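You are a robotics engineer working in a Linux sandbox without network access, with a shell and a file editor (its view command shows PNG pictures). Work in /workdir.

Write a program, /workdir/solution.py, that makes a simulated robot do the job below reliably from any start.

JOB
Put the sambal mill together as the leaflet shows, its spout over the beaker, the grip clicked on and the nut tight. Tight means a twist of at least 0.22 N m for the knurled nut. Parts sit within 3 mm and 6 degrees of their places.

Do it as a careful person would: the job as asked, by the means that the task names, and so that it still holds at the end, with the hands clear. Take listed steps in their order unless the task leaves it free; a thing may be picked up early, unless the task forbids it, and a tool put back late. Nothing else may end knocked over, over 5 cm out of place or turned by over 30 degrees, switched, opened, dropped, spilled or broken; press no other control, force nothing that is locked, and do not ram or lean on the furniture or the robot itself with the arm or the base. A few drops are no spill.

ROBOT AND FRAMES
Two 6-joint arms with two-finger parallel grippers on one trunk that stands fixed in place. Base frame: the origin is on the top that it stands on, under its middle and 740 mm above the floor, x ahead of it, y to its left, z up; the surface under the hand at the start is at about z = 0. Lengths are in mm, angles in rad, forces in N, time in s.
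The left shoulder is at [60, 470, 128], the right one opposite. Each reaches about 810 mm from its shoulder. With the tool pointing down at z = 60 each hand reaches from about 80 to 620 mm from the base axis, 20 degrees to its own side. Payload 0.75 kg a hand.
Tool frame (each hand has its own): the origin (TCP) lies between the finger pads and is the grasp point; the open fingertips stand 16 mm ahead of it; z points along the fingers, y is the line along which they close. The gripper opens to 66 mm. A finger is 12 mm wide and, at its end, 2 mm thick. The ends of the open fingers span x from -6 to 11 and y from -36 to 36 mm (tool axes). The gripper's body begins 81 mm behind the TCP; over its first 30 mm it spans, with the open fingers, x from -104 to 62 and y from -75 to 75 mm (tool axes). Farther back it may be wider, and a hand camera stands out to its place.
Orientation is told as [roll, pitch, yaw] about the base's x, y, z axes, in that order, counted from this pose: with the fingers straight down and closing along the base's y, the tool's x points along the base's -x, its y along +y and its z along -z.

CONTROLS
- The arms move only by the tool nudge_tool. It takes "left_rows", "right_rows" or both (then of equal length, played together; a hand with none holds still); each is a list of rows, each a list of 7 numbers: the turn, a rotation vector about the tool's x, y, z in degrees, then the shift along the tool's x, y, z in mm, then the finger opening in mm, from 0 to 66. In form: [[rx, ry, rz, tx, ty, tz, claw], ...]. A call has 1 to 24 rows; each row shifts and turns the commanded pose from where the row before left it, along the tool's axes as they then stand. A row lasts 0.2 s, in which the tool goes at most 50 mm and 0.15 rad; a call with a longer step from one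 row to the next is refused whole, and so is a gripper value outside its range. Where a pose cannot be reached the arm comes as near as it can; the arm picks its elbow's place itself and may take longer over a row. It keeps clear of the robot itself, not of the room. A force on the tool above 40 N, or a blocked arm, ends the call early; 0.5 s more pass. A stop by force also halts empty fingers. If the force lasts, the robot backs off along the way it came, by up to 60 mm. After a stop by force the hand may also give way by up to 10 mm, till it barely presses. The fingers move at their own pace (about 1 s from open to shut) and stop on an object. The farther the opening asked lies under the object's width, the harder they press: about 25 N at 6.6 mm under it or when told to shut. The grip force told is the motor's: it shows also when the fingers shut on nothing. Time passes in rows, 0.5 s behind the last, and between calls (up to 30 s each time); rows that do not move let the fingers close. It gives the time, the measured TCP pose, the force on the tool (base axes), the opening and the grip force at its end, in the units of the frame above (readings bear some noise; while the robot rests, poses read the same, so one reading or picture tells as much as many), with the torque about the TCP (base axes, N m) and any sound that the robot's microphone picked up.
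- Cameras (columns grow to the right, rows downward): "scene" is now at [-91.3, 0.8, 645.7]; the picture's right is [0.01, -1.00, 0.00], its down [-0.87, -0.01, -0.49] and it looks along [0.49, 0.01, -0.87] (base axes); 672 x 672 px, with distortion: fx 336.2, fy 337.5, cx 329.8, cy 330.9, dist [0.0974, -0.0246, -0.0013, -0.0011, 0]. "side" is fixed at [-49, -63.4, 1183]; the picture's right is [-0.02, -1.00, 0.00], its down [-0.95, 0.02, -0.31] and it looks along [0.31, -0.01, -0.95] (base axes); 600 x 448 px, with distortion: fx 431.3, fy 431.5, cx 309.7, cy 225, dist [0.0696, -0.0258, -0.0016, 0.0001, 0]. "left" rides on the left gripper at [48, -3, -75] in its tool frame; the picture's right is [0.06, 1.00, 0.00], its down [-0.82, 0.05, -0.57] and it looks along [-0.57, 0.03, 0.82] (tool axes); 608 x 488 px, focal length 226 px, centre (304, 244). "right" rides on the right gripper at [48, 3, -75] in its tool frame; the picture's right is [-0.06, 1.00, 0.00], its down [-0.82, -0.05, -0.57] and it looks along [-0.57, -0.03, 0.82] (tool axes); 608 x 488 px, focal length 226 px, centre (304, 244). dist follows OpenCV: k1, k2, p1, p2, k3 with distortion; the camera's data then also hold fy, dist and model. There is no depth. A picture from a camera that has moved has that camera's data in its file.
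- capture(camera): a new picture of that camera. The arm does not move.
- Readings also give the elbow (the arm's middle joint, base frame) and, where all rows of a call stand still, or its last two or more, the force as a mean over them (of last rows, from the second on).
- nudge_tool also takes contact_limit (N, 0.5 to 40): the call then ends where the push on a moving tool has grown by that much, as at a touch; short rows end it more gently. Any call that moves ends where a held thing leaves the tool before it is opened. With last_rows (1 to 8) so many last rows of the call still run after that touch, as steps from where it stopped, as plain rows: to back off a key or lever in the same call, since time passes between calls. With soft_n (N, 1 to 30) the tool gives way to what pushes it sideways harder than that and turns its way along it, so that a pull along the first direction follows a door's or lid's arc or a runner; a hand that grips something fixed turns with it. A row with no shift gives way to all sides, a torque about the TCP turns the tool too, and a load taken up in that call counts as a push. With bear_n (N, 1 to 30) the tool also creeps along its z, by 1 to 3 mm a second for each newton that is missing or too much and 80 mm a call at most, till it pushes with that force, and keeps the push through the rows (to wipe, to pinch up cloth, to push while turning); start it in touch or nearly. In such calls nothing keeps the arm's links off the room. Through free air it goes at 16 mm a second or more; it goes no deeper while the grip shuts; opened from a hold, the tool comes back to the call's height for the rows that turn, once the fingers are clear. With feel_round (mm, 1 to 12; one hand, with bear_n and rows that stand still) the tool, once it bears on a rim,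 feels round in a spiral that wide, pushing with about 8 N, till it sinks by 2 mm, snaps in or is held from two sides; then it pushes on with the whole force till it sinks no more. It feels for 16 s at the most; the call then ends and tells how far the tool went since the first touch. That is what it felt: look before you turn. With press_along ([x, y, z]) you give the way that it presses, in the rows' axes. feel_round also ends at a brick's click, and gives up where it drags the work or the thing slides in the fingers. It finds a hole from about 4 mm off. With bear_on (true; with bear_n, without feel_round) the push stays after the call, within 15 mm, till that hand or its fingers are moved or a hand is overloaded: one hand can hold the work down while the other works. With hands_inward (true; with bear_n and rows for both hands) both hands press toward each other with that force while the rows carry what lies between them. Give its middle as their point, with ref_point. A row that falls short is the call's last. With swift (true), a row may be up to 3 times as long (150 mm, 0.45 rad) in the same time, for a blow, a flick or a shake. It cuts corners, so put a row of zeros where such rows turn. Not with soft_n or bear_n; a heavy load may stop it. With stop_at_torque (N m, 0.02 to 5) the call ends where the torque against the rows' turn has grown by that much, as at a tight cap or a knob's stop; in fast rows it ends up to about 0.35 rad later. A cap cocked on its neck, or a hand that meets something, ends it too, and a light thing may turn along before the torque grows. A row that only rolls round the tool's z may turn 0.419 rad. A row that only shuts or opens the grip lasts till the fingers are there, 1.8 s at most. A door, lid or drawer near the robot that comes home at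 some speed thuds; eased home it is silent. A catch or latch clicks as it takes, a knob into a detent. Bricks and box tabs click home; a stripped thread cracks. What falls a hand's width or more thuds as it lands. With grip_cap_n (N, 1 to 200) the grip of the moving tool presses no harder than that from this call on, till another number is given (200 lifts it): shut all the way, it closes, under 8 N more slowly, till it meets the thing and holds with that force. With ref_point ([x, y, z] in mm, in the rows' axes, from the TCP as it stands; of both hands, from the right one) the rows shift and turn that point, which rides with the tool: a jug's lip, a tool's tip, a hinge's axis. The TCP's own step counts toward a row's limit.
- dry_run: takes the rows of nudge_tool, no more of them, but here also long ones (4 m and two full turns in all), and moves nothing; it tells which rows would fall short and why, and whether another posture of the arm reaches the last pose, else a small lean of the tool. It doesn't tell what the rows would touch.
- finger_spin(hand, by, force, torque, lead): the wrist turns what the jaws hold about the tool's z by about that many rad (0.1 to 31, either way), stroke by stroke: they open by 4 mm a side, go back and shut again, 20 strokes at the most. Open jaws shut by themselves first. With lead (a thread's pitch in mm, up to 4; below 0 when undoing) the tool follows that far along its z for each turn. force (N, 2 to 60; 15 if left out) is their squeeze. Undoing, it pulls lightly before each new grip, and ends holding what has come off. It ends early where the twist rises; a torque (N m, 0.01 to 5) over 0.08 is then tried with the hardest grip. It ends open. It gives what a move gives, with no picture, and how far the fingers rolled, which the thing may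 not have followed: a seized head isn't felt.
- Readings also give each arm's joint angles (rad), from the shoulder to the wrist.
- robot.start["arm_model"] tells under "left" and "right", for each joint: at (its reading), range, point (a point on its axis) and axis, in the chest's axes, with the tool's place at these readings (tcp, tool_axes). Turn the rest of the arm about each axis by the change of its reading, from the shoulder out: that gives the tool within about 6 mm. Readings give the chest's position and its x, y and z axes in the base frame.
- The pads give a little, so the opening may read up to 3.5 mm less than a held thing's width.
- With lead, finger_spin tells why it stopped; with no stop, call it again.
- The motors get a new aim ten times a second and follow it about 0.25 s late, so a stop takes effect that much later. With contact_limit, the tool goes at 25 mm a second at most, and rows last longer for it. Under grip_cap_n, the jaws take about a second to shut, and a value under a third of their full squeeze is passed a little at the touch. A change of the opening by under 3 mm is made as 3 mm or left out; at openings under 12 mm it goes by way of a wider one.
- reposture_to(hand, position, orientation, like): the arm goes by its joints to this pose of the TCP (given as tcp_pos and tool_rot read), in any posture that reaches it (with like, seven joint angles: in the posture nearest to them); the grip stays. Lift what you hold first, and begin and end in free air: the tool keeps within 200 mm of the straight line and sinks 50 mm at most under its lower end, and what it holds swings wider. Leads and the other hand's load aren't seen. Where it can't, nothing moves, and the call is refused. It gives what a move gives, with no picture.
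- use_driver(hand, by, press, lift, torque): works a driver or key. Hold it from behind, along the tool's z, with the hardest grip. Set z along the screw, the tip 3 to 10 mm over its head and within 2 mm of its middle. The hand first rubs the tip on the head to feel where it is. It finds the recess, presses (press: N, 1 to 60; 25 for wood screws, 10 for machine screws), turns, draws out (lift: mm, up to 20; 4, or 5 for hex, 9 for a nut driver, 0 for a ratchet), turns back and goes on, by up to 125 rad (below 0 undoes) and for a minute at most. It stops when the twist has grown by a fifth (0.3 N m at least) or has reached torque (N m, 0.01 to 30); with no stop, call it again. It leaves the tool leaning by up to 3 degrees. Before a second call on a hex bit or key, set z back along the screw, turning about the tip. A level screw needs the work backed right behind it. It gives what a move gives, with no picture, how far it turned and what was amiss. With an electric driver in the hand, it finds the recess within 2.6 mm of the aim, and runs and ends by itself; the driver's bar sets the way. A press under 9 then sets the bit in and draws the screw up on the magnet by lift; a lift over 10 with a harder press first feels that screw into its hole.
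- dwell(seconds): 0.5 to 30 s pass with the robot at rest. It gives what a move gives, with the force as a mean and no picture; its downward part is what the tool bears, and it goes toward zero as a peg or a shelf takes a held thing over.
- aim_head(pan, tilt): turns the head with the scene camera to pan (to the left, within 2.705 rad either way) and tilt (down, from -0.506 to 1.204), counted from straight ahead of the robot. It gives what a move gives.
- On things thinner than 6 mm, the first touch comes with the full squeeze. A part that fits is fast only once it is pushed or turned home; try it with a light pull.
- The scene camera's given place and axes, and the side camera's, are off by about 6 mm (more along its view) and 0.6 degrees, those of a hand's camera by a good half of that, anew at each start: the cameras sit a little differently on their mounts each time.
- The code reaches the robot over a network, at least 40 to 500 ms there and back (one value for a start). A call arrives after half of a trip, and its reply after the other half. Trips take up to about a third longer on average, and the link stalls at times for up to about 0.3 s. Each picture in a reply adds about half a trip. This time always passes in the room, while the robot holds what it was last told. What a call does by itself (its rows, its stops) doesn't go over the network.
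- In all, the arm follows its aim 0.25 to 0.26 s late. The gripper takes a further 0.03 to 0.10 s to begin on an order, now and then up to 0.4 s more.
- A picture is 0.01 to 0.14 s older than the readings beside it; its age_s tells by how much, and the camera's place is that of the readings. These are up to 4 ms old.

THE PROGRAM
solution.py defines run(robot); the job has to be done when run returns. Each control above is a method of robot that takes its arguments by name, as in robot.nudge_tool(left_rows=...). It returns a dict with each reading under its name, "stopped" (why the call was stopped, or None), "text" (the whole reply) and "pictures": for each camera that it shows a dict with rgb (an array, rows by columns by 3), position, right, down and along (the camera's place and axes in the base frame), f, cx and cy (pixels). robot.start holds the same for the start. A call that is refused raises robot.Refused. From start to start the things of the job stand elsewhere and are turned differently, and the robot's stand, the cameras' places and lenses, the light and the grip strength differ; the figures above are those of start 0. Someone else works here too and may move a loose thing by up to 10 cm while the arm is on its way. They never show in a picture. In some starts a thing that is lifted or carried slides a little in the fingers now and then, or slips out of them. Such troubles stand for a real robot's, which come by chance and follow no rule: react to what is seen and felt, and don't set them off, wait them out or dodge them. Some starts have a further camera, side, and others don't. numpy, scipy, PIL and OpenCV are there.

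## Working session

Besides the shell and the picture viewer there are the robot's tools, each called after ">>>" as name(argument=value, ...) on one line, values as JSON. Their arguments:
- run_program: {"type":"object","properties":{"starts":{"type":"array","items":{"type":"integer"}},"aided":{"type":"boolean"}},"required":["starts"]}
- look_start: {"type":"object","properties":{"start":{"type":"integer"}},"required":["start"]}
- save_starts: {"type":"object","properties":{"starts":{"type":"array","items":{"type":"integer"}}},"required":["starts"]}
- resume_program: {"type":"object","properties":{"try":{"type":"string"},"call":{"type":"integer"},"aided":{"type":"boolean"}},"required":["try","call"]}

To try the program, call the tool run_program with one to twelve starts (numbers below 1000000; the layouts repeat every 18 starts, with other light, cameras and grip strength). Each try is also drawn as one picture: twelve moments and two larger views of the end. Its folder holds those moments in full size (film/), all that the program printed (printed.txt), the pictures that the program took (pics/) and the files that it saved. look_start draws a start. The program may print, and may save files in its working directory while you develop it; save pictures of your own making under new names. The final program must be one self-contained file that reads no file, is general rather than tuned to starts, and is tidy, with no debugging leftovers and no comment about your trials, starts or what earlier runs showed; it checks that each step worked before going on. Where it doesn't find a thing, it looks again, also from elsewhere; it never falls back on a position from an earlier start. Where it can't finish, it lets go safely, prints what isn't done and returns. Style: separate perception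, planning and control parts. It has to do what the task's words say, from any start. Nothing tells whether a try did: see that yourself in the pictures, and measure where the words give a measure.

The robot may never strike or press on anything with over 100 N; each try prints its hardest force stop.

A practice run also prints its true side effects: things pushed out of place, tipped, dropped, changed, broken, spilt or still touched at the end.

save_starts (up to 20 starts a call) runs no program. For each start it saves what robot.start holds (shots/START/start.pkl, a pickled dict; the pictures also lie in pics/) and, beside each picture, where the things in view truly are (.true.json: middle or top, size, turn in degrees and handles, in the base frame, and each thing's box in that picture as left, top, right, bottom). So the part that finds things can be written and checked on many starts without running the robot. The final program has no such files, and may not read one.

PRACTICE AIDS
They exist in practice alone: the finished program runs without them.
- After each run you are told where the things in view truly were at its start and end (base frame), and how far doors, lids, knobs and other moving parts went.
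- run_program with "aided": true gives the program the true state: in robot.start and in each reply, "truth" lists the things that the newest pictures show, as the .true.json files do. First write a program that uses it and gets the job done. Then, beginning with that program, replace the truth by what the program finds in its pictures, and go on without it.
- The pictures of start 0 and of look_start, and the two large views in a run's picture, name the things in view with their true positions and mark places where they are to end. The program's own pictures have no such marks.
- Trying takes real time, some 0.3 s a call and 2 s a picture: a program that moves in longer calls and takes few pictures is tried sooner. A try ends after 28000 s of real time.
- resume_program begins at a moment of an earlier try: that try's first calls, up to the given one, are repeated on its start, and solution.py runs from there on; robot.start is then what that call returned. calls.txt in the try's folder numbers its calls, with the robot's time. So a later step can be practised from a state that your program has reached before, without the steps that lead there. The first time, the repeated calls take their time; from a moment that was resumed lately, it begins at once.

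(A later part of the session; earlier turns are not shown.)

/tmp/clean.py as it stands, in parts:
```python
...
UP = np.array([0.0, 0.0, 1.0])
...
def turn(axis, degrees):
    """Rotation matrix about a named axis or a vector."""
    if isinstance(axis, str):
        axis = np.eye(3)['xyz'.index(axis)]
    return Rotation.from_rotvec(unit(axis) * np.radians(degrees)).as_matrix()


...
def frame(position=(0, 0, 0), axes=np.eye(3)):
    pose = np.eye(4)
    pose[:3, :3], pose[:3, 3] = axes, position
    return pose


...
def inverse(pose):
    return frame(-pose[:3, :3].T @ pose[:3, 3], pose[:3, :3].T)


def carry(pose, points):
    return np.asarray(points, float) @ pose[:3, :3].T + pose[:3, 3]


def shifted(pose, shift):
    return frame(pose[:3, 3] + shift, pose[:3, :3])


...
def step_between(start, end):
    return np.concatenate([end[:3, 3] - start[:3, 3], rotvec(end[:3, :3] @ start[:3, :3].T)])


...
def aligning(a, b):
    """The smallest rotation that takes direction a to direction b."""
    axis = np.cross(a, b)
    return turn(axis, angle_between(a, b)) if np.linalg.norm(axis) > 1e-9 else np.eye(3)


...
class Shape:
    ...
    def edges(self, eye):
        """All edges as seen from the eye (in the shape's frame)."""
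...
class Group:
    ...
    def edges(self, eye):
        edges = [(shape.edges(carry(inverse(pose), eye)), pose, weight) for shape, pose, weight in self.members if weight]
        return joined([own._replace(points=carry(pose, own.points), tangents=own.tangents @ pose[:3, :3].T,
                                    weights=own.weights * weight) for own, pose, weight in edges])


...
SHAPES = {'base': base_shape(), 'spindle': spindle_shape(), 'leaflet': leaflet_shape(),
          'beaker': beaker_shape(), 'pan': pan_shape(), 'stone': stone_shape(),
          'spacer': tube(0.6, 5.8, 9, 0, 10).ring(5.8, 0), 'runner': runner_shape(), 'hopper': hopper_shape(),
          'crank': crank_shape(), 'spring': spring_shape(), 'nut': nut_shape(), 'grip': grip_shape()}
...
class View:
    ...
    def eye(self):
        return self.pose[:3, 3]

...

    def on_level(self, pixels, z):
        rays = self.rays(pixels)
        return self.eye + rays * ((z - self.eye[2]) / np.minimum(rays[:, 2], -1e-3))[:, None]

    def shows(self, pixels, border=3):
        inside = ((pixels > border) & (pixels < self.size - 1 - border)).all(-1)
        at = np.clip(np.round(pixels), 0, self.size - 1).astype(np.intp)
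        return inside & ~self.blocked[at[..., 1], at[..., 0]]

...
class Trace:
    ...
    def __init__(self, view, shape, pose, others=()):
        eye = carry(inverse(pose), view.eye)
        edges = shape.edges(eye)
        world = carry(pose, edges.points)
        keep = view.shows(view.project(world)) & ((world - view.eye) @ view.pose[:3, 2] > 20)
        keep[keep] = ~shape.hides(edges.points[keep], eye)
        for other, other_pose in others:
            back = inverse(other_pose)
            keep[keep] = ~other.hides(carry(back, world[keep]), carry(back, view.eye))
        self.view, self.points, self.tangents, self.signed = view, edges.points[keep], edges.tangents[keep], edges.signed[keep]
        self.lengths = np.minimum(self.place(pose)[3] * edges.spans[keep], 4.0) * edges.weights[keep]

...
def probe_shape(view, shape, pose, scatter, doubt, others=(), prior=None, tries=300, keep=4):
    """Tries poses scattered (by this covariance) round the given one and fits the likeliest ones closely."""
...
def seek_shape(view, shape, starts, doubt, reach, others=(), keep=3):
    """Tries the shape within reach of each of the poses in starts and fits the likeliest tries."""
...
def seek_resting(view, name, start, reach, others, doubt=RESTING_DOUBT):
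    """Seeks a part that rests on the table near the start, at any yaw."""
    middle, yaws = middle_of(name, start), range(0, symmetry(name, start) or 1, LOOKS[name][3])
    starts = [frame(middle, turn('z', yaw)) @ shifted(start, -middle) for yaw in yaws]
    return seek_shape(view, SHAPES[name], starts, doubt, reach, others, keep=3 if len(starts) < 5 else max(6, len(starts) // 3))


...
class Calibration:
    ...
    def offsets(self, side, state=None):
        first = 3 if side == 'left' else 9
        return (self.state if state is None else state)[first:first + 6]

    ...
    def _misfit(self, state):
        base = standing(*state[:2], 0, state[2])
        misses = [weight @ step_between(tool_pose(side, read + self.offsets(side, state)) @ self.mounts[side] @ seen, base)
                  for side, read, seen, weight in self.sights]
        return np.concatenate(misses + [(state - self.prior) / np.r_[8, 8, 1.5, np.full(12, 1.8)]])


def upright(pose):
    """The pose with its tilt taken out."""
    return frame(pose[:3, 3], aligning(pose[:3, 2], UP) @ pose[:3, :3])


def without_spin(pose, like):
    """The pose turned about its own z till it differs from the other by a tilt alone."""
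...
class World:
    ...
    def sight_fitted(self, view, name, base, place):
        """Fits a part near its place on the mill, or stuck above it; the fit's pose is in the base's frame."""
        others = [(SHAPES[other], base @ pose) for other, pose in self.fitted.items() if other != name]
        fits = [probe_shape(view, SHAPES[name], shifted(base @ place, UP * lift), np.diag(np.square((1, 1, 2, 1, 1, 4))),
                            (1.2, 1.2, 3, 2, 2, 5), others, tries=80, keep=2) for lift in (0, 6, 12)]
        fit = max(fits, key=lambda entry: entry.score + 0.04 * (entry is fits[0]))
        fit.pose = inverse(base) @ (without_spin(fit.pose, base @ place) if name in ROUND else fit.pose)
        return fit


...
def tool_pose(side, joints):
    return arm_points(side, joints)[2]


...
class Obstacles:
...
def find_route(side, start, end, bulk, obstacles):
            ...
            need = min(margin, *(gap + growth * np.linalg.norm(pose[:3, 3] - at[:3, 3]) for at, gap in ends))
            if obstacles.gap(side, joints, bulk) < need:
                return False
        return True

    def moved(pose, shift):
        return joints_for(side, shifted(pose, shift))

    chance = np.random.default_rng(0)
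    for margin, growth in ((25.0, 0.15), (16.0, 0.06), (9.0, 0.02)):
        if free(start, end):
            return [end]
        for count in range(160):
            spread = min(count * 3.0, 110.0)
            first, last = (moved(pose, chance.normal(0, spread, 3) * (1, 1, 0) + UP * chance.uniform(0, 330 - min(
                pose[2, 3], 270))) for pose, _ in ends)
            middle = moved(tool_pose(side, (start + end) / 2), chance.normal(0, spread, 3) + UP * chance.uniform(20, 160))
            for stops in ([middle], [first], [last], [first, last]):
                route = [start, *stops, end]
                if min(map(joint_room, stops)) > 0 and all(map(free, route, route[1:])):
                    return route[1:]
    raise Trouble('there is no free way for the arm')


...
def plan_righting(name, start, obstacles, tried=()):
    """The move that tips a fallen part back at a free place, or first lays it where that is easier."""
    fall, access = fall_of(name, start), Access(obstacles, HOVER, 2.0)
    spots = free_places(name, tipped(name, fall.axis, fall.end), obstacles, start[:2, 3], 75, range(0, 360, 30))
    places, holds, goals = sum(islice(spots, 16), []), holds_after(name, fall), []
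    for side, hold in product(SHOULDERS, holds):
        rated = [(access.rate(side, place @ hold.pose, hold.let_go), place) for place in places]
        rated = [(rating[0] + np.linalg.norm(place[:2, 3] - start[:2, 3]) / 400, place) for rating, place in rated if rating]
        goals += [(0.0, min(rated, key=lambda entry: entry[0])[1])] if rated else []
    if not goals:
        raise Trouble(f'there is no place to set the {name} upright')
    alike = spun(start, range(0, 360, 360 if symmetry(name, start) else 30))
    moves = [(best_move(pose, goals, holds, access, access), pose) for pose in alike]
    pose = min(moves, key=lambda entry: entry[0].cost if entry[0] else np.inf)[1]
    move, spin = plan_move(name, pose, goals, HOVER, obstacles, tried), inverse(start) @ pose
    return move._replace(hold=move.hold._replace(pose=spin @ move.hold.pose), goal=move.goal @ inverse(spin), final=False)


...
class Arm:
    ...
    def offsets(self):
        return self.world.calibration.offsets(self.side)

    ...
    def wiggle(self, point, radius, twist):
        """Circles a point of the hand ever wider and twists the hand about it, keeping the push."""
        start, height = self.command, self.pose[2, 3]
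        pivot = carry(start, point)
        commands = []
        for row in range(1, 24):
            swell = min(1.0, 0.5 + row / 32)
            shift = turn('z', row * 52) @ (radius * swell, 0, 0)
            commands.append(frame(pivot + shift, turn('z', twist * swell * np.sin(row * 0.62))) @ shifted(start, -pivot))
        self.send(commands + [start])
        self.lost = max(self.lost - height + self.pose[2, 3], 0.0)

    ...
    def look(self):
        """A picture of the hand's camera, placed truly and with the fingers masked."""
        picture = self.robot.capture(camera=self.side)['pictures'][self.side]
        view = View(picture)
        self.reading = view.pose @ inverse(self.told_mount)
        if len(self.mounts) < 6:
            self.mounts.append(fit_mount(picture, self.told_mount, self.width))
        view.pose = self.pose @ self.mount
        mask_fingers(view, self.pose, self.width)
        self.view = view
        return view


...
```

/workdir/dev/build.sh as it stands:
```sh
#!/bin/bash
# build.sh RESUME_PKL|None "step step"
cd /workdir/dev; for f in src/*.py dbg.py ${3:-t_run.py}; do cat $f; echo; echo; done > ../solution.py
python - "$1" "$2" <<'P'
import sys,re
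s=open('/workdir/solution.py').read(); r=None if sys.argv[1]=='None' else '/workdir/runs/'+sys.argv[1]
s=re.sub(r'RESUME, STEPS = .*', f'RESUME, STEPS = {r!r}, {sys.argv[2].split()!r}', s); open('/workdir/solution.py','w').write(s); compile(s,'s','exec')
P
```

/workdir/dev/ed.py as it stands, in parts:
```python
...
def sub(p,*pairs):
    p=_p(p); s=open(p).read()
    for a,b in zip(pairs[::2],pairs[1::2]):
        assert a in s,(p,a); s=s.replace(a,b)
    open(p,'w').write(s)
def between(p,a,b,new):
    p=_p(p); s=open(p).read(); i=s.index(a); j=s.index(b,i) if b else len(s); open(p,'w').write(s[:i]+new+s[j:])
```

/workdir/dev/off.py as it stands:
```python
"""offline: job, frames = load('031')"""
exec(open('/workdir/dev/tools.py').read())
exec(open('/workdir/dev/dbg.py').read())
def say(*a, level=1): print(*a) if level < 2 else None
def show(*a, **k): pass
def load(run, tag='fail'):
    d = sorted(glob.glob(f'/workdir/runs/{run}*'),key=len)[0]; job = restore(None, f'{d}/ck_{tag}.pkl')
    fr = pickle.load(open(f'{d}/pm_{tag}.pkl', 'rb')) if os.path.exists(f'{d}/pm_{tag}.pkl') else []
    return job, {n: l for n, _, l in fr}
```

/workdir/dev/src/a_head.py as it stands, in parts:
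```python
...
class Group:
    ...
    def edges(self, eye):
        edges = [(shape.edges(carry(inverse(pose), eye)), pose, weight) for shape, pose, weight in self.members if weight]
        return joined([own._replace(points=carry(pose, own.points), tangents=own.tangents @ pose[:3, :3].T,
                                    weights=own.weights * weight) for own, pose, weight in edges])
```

```bash
cd /workdir/dev; sed -n 300,600p src/m_job.py
```

```text
        hand = above(mill.pose)
        say('over', step_between(arm.pose, hand))
        if np.linalg.norm(step_between(arm.pose, hand)[3:]) > 1.2:
            arm.reach(hand)
        arm.glide((hand - arm.pose)[:3, 3] * (1, 1, 0))
        return mill, place

    def work_down(self, arm, target, enough, push=3.5):
        """Lowers the load toward the target, wiggling it where it sticks; tells whether it came near enough."""
        origin, keyed = arm.load.pose[:3, 3], bool(SEATS[arm.load.name].period)
        left = arm.descend(origin, target, False, push, 4.0)
        for radius, twist in ((3.5, 5.0), (4.5, 8.0), (5.5, 13.0)):
            say('left', left - enough, arm.read('contact_force'))
            if left < enough:
                break
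            arm.wiggle(origin, radius, twist * keyed)
            left = arm.descend(origin, target, False, push, 4.0)
        return left < enough

    def thread_on(self, arm, place, mill):
        """Brings the load onto what guides it; tells whether it went on."""
        seat = SEATS[arm.load.name]

        def spot(height):
            return carry(mill.pose, np.r_[place[:2, 3], height])

        if seat.entry - seat.tight > APPROACH:
            if arm.descend(arm.load.pose[:3, 3], spot(seat.tight + APPROACH), stride=14.0) > 5:
                return False
            view = arm.look()
            self.sight_load(arm, view)
            mill.covariance = mill.covariance + doubt_from_camera(view.pose, mill.pose, 0.5, 0.1)
            mill.pose = self.sight_mill(arm, view, mill, seat.guide).pose
        arm.descend(arm.load.pose[:3, 3], spot(seat.tight + 0.5))
        say('aimed', step_between(arm.pose @ arm.load.pose, mill.pose @ frame(np.r_[place[:2, 3], seat.tight], place[:3, :3])))
        depth = min(8.0, seat.tight - seat.height)
        return self.work_down(arm, spot(seat.tight - depth - 1), 1 + depth / 2)

    def seat(self, arm, place, mill):
        """Slides the load down to its place; tells whether it is found to sit there."""
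        name, origin, height = arm.load.name, arm.load.pose[:3, 3], mill.pose[2, 3] / 2 + place[2, 3]
        leeway = np.clip((SEATS[name].tight - SEATS[name].height) / 2, 3.5, 7.0)
        bottom = np.r_[carry(arm.pose, origin)[:2], height]
        if name == 'spacer':
            return arm.descend(origin, bottom + UP * (SPACER_DROP + 3), push=8.0, stride=14.0) < 8
        arm.descend(origin, bottom + UP * (16 if name == 'crank' else 4), push=8.0, stride=14.0)
        self.work_down(arm, bottom - UP * 5, 5 + 0.7 * leeway, 3.5 if arm.load.hold.width < 5 else 5.0)
        if name != 'spring':
            self.sight_load(arm, arm.look(), (1.5, 0.5, 1.5, 2, 3, 1.5), False)
        pose = arm.pose @ arm.load.pose
        arm.ease_off()
        say('SEAT', name, pose[2, 3] - height, step_between(mill.pose @ place, pose))
        return pose[2, 3] - height < leeway and (angle_between(pose[:3, 2], UP) < 6 or name not in ('beaker', 'hopper'))

    def let_go(self, arm):
        """Opens the fingers and lifts the hand off; from a part that was tipped back they are drawn out first."""
        hold, arm.load = arm.load.hold, None
        arm.grip(hold.let_go)
        if hold.fall:
            arm.glide(-25 * arm.pose[:3, 2], 5.0)
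        self.lift_clear(arm)

    def put(self, arm, goal):
        """Fits the load to the mill and looks whether it has stayed in place."""
        name, world = arm.load.name, self.world
        place = min(self.places(name), key=lambda other: abs(wrap(yaw_of(world.base @ other) - yaw_of(goal))))
        for _ in range(3):
            mill, place = self.bring_over(arm, place)
            if self.thread_on(arm, place, mill) and self.seat(arm, place, mill):
                break
            self.lift_clear(arm)
        else:
            self.tried.append(goal @ arm.load.hold.pose)
            raise Trouble(f'the {name} does not go on')
        place = world.fitted[name] = standing(*place[:3, 3], yaw_of(inverse(mill.pose) @ arm.pose @ arm.load.pose))
        self.let_go(arm)
        for step in (45, 25):
            back = shifted(arm.pose, -unit(arm.pose[:3, 2] * (1, 1, 0)) * step)
            if is_free(arm.side, back, arm.claw, self.obstacles(), 14):
                self.route(arm, back)
                break
        view = arm.look()
        base = self.sight_mill(arm, view).pose
        del world.fitted[name]
        self.note_placed(view, name, base, place)

    def set_down(self, arm, goal):
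        """Puts the load on the table: level where the hand can turn so, else with the hand as it took it."""
        name, held, hold = arm.load
        if not Access(self.obstacles(), HOVER, 3.0).rate(arm.side, goal @ inverse(held), hold.let_go):
            held = inverse(hold.pose)
        self.travel(arm, shifted(goal @ inverse(held), UP * (HOVER - 20)))
        arm.descend(held[:3, 3], goal[:3, 3] + UP * 4, stride=14.0)
        arm.descend(held[:3, 3], goal[:3, 3] - UP * 8, False)
        arm.ease_off()
        self.world.loose[name] = goal
        if not hold.fall:
            self.world.astray.discard(name)
        self.let_go(arm)

    # ---- the steps ---------------------------------------------------------------------------------------

    def fit(self, name):
        """Puts a part on the mill, if need be by way of a handier place on the table."""
        for _ in range(4):
            if name not in self.world.fitted:
                if name in TURNS_WITH:
                    view, base = self.mill_view(UP * SEATS['spring'].height)
                    self.world.sight_turn(view, TURNS_WITH[name], base, 30 if name == 'crank' else 180)
                self.locate(name)
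            if name not in self.world.fitted:
                move = self.approach(name)
                arm = self.arms[move.side]
                self.take(arm, name, move.hold)
                (self.put if move.final else self.set_down)(arm, move.goal)
        if name not in self.world.fitted:
            raise Trouble(f'the {name} does not stay in its place')
        self.tried.clear()

    def work_on(self, name):
        """Where a hand has been at a fitted part before, looks whether it is still there and fits it anew if not."""
        if name in self.worked_on and name in self.world.fitted:
            place = self.world.fitted[name]
            view, base = self.mill_view(carry(place, UP * 10))
            del self.world.fitted[name]
            self.note_placed(view, name, base, place)
        self.fit(name)
        self.worked_on.add(name)

    def idle_stroke(self, arm, poses):
        """The torques that the joints' own friction shows at every second pose of a stroke with open fingers."""
        arm.reach(poses[0])
        torques = []
        for last in range(2, len(poses), 2):
            arm.sweep(poses[last - 2:last + 1])
            torques.append(arm.read('torque')[2])
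        arm.sweep(poses[::-1])
        return torques

    def turn_nut(self, arm, poses, idle, push):
        """One stroke; gives the twist at every second pose. Slipping fingers stray from the nut, which ends it.
        A push is raised as far as is needed to keep the nut down on the thread."""
        arm.reach(poses[0])
        level = arm.pose[2, 3]
        arm.grip(0.0)
        if abs(arm.width - NUT_WIDTH) > 4:
            raise Trouble('the fingers missed the nut')
        offset, twists = step_between(arm.pose, poses[0]), []
        for last, friction in zip(range(2, len(poses), 2), idle):
            ran = arm.sweep(poses[last - 2:last + 1], push)
            twists.append(arm.read('torque')[2] - friction)
            if push and arm.pose[2, 3] > level + 1:
                push = min(push + 2.0, 11.0)
            stray = np.linalg.norm((step_between(arm.pose, poses[last]) - offset)[:2])
            say('  piece', twists[-1], stray, arm.pose[2, 3] - level, push, arm.width, arm.read('contact_force'), level=2)
            hard = np.count_nonzero(np.greater(twists, NUT_DRAG))
            if not ran or hard > 3 or stray > (4.5 if hard else 11):
                break
        arm.grip(NUT_WIDTH + 14)
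        if ran and stray < 11:
            arm.sweep(poses[last::-1])
        else:
            arm.rise(25)
            self.route(arm, shifted(poses[0], UP * 25))
        return twists

    def tighten(self):
        """Screws the nut down and turns on till it has withstood more than the twist asked for in several strokes."""
        self.work_on('nut')
        world = self.world
        stroke = plan_stroke(carry(world.base, UP * SPINDLE_TOP), self.obstacles('nut'))
        arm, height = self.arms[stroke.side], world.fitted['nut'][2, 3]
        poses = stroke.poses(carry(world.base, UP * (height + 40)))
        arm.claw = NUT_WIDTH + 14
        self.travel(arm, poses[len(poses) // 2])
        base = self.sight_mill(arm, arm.look()).pose
        poses = stroke.poses(carry(base, UP * (height + 25)))
        self.route(arm, poses[0])
        idle, peaks = np.mean([self.idle_stroke(arm, poses) for _ in range(2)], 0), []
        say('idle', idle)
        for _ in range(int(1.5 * (SEATS['nut'].height - NUT_HOME) / NUT_PITCH * 360 / (15 * len(idle))) + 14):
            starting = height > SEATS['nut'].height - 1.5 * NUT_PITCH
            twists = self.turn_nut(arm, stroke.poses(carry(base, UP * height)), idle, NUT_PUSH * starting)
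            say('stroke', height, np.array(twists))
            height = max(height - NUT_PITCH * 15 / 360 * np.count_nonzero(np.less(twists, NUT_TWIST)), NUT_HOME)
            world.fitted['nut'] = frame(UP * height)
            peaks = peaks + [max(twists)] if twists[-1] > NUT_DRAG or len(twists) < len(idle) else []
            if np.count_nonzero(np.greater(peaks, NUT_TWIST + 0.07)) > 4 or len(peaks) > 11:
                break
        self.lift_clear(arm)
        say('TWIST', np.array(peaks), level=0)
        if np.count_nonzero(np.greater(peaks, NUT_TWIST + 0.02)) < 2:
            raise Trouble('the nut does not get tight')
        if height > NUT_HOME + 2.5:
            raise Trouble('the nut has jammed above its place')

    def click_on(self):
        """Presses on the grip with shut fingers, ever harder, till it is heard to click."""
        self.work_on('grip')
        world, place = self.world, self.world.fitted['grip']
        if any(arm.clicked for arm in self.arms.values()):
            return
        top = carry(world.base @ place, UP * GRIP_TOP)
        side, pose = plan_press(top, self.obstacles())
        arm, tips = self.arms[side], carry(inverse(pose), top)
        arm.claw = 66.0
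        self.travel(arm, shifted(pose, UP * 45))
        arm.reach(shifted(pose, UP * 30))
        view = arm.look()
        base = self.sight_mill(arm, view, guide='crank').pose
        fit = world.sight_fitted(view, 'grip', base, place)
        top = carry(base @ (fit.pose if fit.score > 0.4 else place), UP * GRIP_TOP)
        arm.grip(0.0)
        arm.descend(tips, top + UP * 2)
        arm.descend(tips, top - UP * 12, False)
        force = 0.0
        while force < CLICK_FORCE and not arm.clicked and carry(arm.pose, tips)[2] > top[2] - 14:
            force += 4.0
            ran = arm.press(tips, 4.0)
            say('press', force, arm.read('contact_force'), carry(arm.pose, tips) - top, arm.clicked)
            if not ran:
                force = 0.0
                break
        arm.press(tips, -force)
        arm.rise(40)
        if not arm.clicked:
            raise Trouble('the grip has not clicked')

    def recover(self):
        """Puts down what the hands hold and lifts them clear."""
        for arm in self.arms.values():
            if not arm.load and arm.claw < arm.width + 3:
                arm.grip(min(arm.width + 14, 66.0))
            self.lift_clear(arm)
            if arm.load:
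                self.set_down(arm, resting_place(arm.side, arm.load, self.obstacles(), arm.pose[:2, 3]))

    def persist(self, step):
        """Takes a step, starting over where it does not work out."""
        for attempt in range(ATTEMPTS):
            try:
                if attempt:
                    self.recover()
                return step()
            except (Trouble, self.robot.Refused) as trouble:
                print(f'Setback: {trouble}.')
                say('TROUBLE', trouble)
                post_mortem(self, f't{STATE["calls"]}', False)  # DEV
                last = trouble
        raise Hopeless(last)

    def withdraw(self):
        """Lets go of everything, as gently as can be, and parks both arms."""
        for step in (self.recover, *(partial(self.retire, arm) for arm in self.arms.values())):
            try:
                step()
            except (Trouble, self.robot.Refused) as trouble:
                print(f'While withdrawing: {trouble}.')

    def retire(self, arm):
        if arm.load:
            self.let_go(arm)
        self.park(arm)

    def steps(self):
        """The leaflet's steps in their order, by name."""
        steps = {'find the base': self.get_bearings}
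        for name in SEATS:
            steps[f'fit the {name}'] = partial(self.fit, name)
            if name == 'nut':
                steps['tighten the nut'] = self.tighten
        return {**steps, 'click the grip on': self.click_on}


def run(robot):
    job = Job(robot)
    left = job.steps()
    try:
        for name, step in list(left.items()):
            job.persist(step)
            del left[name]
        print('The mill is put together.')
    except Exception as trouble:
        print(f'Stopped: {trouble}. Not done: {", ".join(left)}.')
    job.withdraw()
```

```bash
cd /workdir/dev; cat ed.py; python - <<'E'
from ed import *
sub('a_head',"""        edges = [(shape.edges(carry(inverse(pose), eye)), pose, weight) for shape, pose, weight in self.members if weight]
""","""        edges = [(shape.edges(carry(inverse(pose), eye)), pose, weight)
                 for shape, pose, weight in self.members if weight]
""")
E
```

```text
import os
def _p(p): return '/workdir/dev/'+p if os.path.exists('/workdir/dev/'+p) else f'/workdir/dev/src/{p}.py'
def sub(p,*pairs):
    p=_p(p); s=open(p).read()
    for a,b in zip(pairs[::2],pairs[1::2]):
        assert a in s,(p,a); s=s.replace(a,b)
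    open(p,'w').write(s)
def between(p,a,b,new):
    p=_p(p); s=open(p).read(); i=s.index(a); j=s.index(b,i) if b else len(s); open(p,'w').write(s[:i]+new+s[j:])
```

```bash
cd /workdir/dev; python - <<'E'
from ed import *
sub('c_vision',"""        self.view, self.points, self.tangents, self.signed = view, edges.points[keep], edges.tangents[keep], edges.signed[keep]
""","""        self.view = view
        self.points, self.tangents, self.signed = edges.points[keep], edges.tangents[keep], edges.signed[keep]
""",
"""    def on_level(self, pixels, z):
        rays = self.rays(pixels)
        return self.eye + rays * ((z - self.eye[2]) / np.minimum(rays[:, 2], -1e-3))[:, None]

""","")
sub('d_survey',"""    return seek_shape(view, SHAPES[name], starts, doubt, reach, others, keep=3 if len(starts) < 5 else max(6, len(starts) // 3))""",
"""    keep = 3 if len(starts) < 5 else max(6, len(starts) // 3)
    return seek_shape(view, SHAPES[name], starts, doubt, reach, others, keep)""")
sub('e_hand',"""        misses = [weight @ step_between(tool_pose(side, read + self.offsets(side, state)) @ self.mounts[side] @ seen, base)
                  for side, read, seen, weight in self.sights]
""","""        misses = []
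        for side, read, seen, weight in self.sights:
            camera = tool_pose(side, read + self.offsets(side, state)) @ self.mounts[side]
            misses.append(weight @ step_between(camera @ seen, base))
""",
'''def upright(pose):
    """The pose with its tilt taken out."""
    return frame(pose[:3, 3], aligning(pose[:3, 2], UP) @ pose[:3, :3])


''',"")
sub('e_world',"""        fits = [probe_shape(view, SHAPES[name], shifted(base @ place, UP * lift), np.diag(np.square((1, 1, 2, 1, 1, 4))),
                            (1.2, 1.2, 3, 2, 2, 5), others, tries=80, keep=2) for lift in (0, 6, 12)]
""","""        scatter, doubt = np.diag(np.square((1, 1, 2, 1, 1, 4))), (1.2, 1.2, 3, 2, 2, 5)
        fits = [probe_shape(view, SHAPES[name], shifted(base @ place, UP * lift), scatter, doubt, others,
                            tries=80, keep=2) for lift in (0, 6, 12)]
""")
sub('g_clear',"""            middle = moved(tool_pose(side, (start + end) / 2), chance.normal(0, spread, 3) + UP * chance.uniform(20, 160))
""","""            middle = moved(halfway, chance.normal(0, spread, 3) + UP * chance.uniform(20, 160))
""","""    chance = np.random.default_rng(0)
""","""    chance, halfway = np.random.default_rng(0), tool_pose(side, (start + end) / 2)
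""")
sub('h_grasps',"""        rated = [(rating[0] + np.linalg.norm(place[:2, 3] - start[:2, 3]) / 400, place) for rating, place in rated if rating]
""","""        rated = [(rating[0] + np.linalg.norm(place[:2, 3] - start[:2, 3]) / 400, place)
                 for rating, place in rated if rating]
""","""    return move._replace(hold=move.hold._replace(pose=spin @ move.hold.pose), goal=move.goal @ inverse(spin), final=False)
""","""    hold = move.hold._replace(pose=spin @ move.hold.pose)
    return move._replace(hold=hold, goal=move.goal @ inverse(spin), final=False)
""")
sub('k_arm',"""            commands.append(frame(pivot + shift, turn('z', twist * swell * np.sin(row * 0.62))) @ shifted(start, -pivot))
""","""            axes = turn('z', twist * swell * np.sin(row * 0.62))
            commands.append(frame(pivot + shift, axes) @ shifted(start, -pivot))
""")
E
python final.py /tmp/clean.py; grep -n "\.rays\|on_level\|upright(" src/*.py dbg.py t_run.py off.py sh.py | head
```

```text
unused: []
undefined: []
2337 lines
```

```bash
cd /workdir/dev; python - <<'E'
from ed import *
between('c_vision',"    def rays(self, pixels):","    def shows(self","")
E
python final.py /tmp/clean.py; python - <<'E'
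import ast,collections
s=open('/tmp/clean.py').read(); t=ast.parse(s)
attrs=collections.Counter(n.attr for n in ast.walk(t) if isinstance(n,ast.Attribute) and isinstance(n.ctx,ast.Load))
for c in t.body:
    if isinstance(c,ast.ClassDef):
        for f in c.body:
            if isinstance(f,ast.FunctionDef) and not attrs[f.name] and f.name!='__init__': print(c.name,f.name)
st={n.attr for n in ast.walk(t) if isinstance(n,ast.Attribute) and isinstance(n.ctx,ast.Store)}
print([a for a in st if not attrs[a]])
E
./build.sh None ""; cp -r src src_ctx10a
```

```text
unused: []
undefined: []
2331 lines
[]
```

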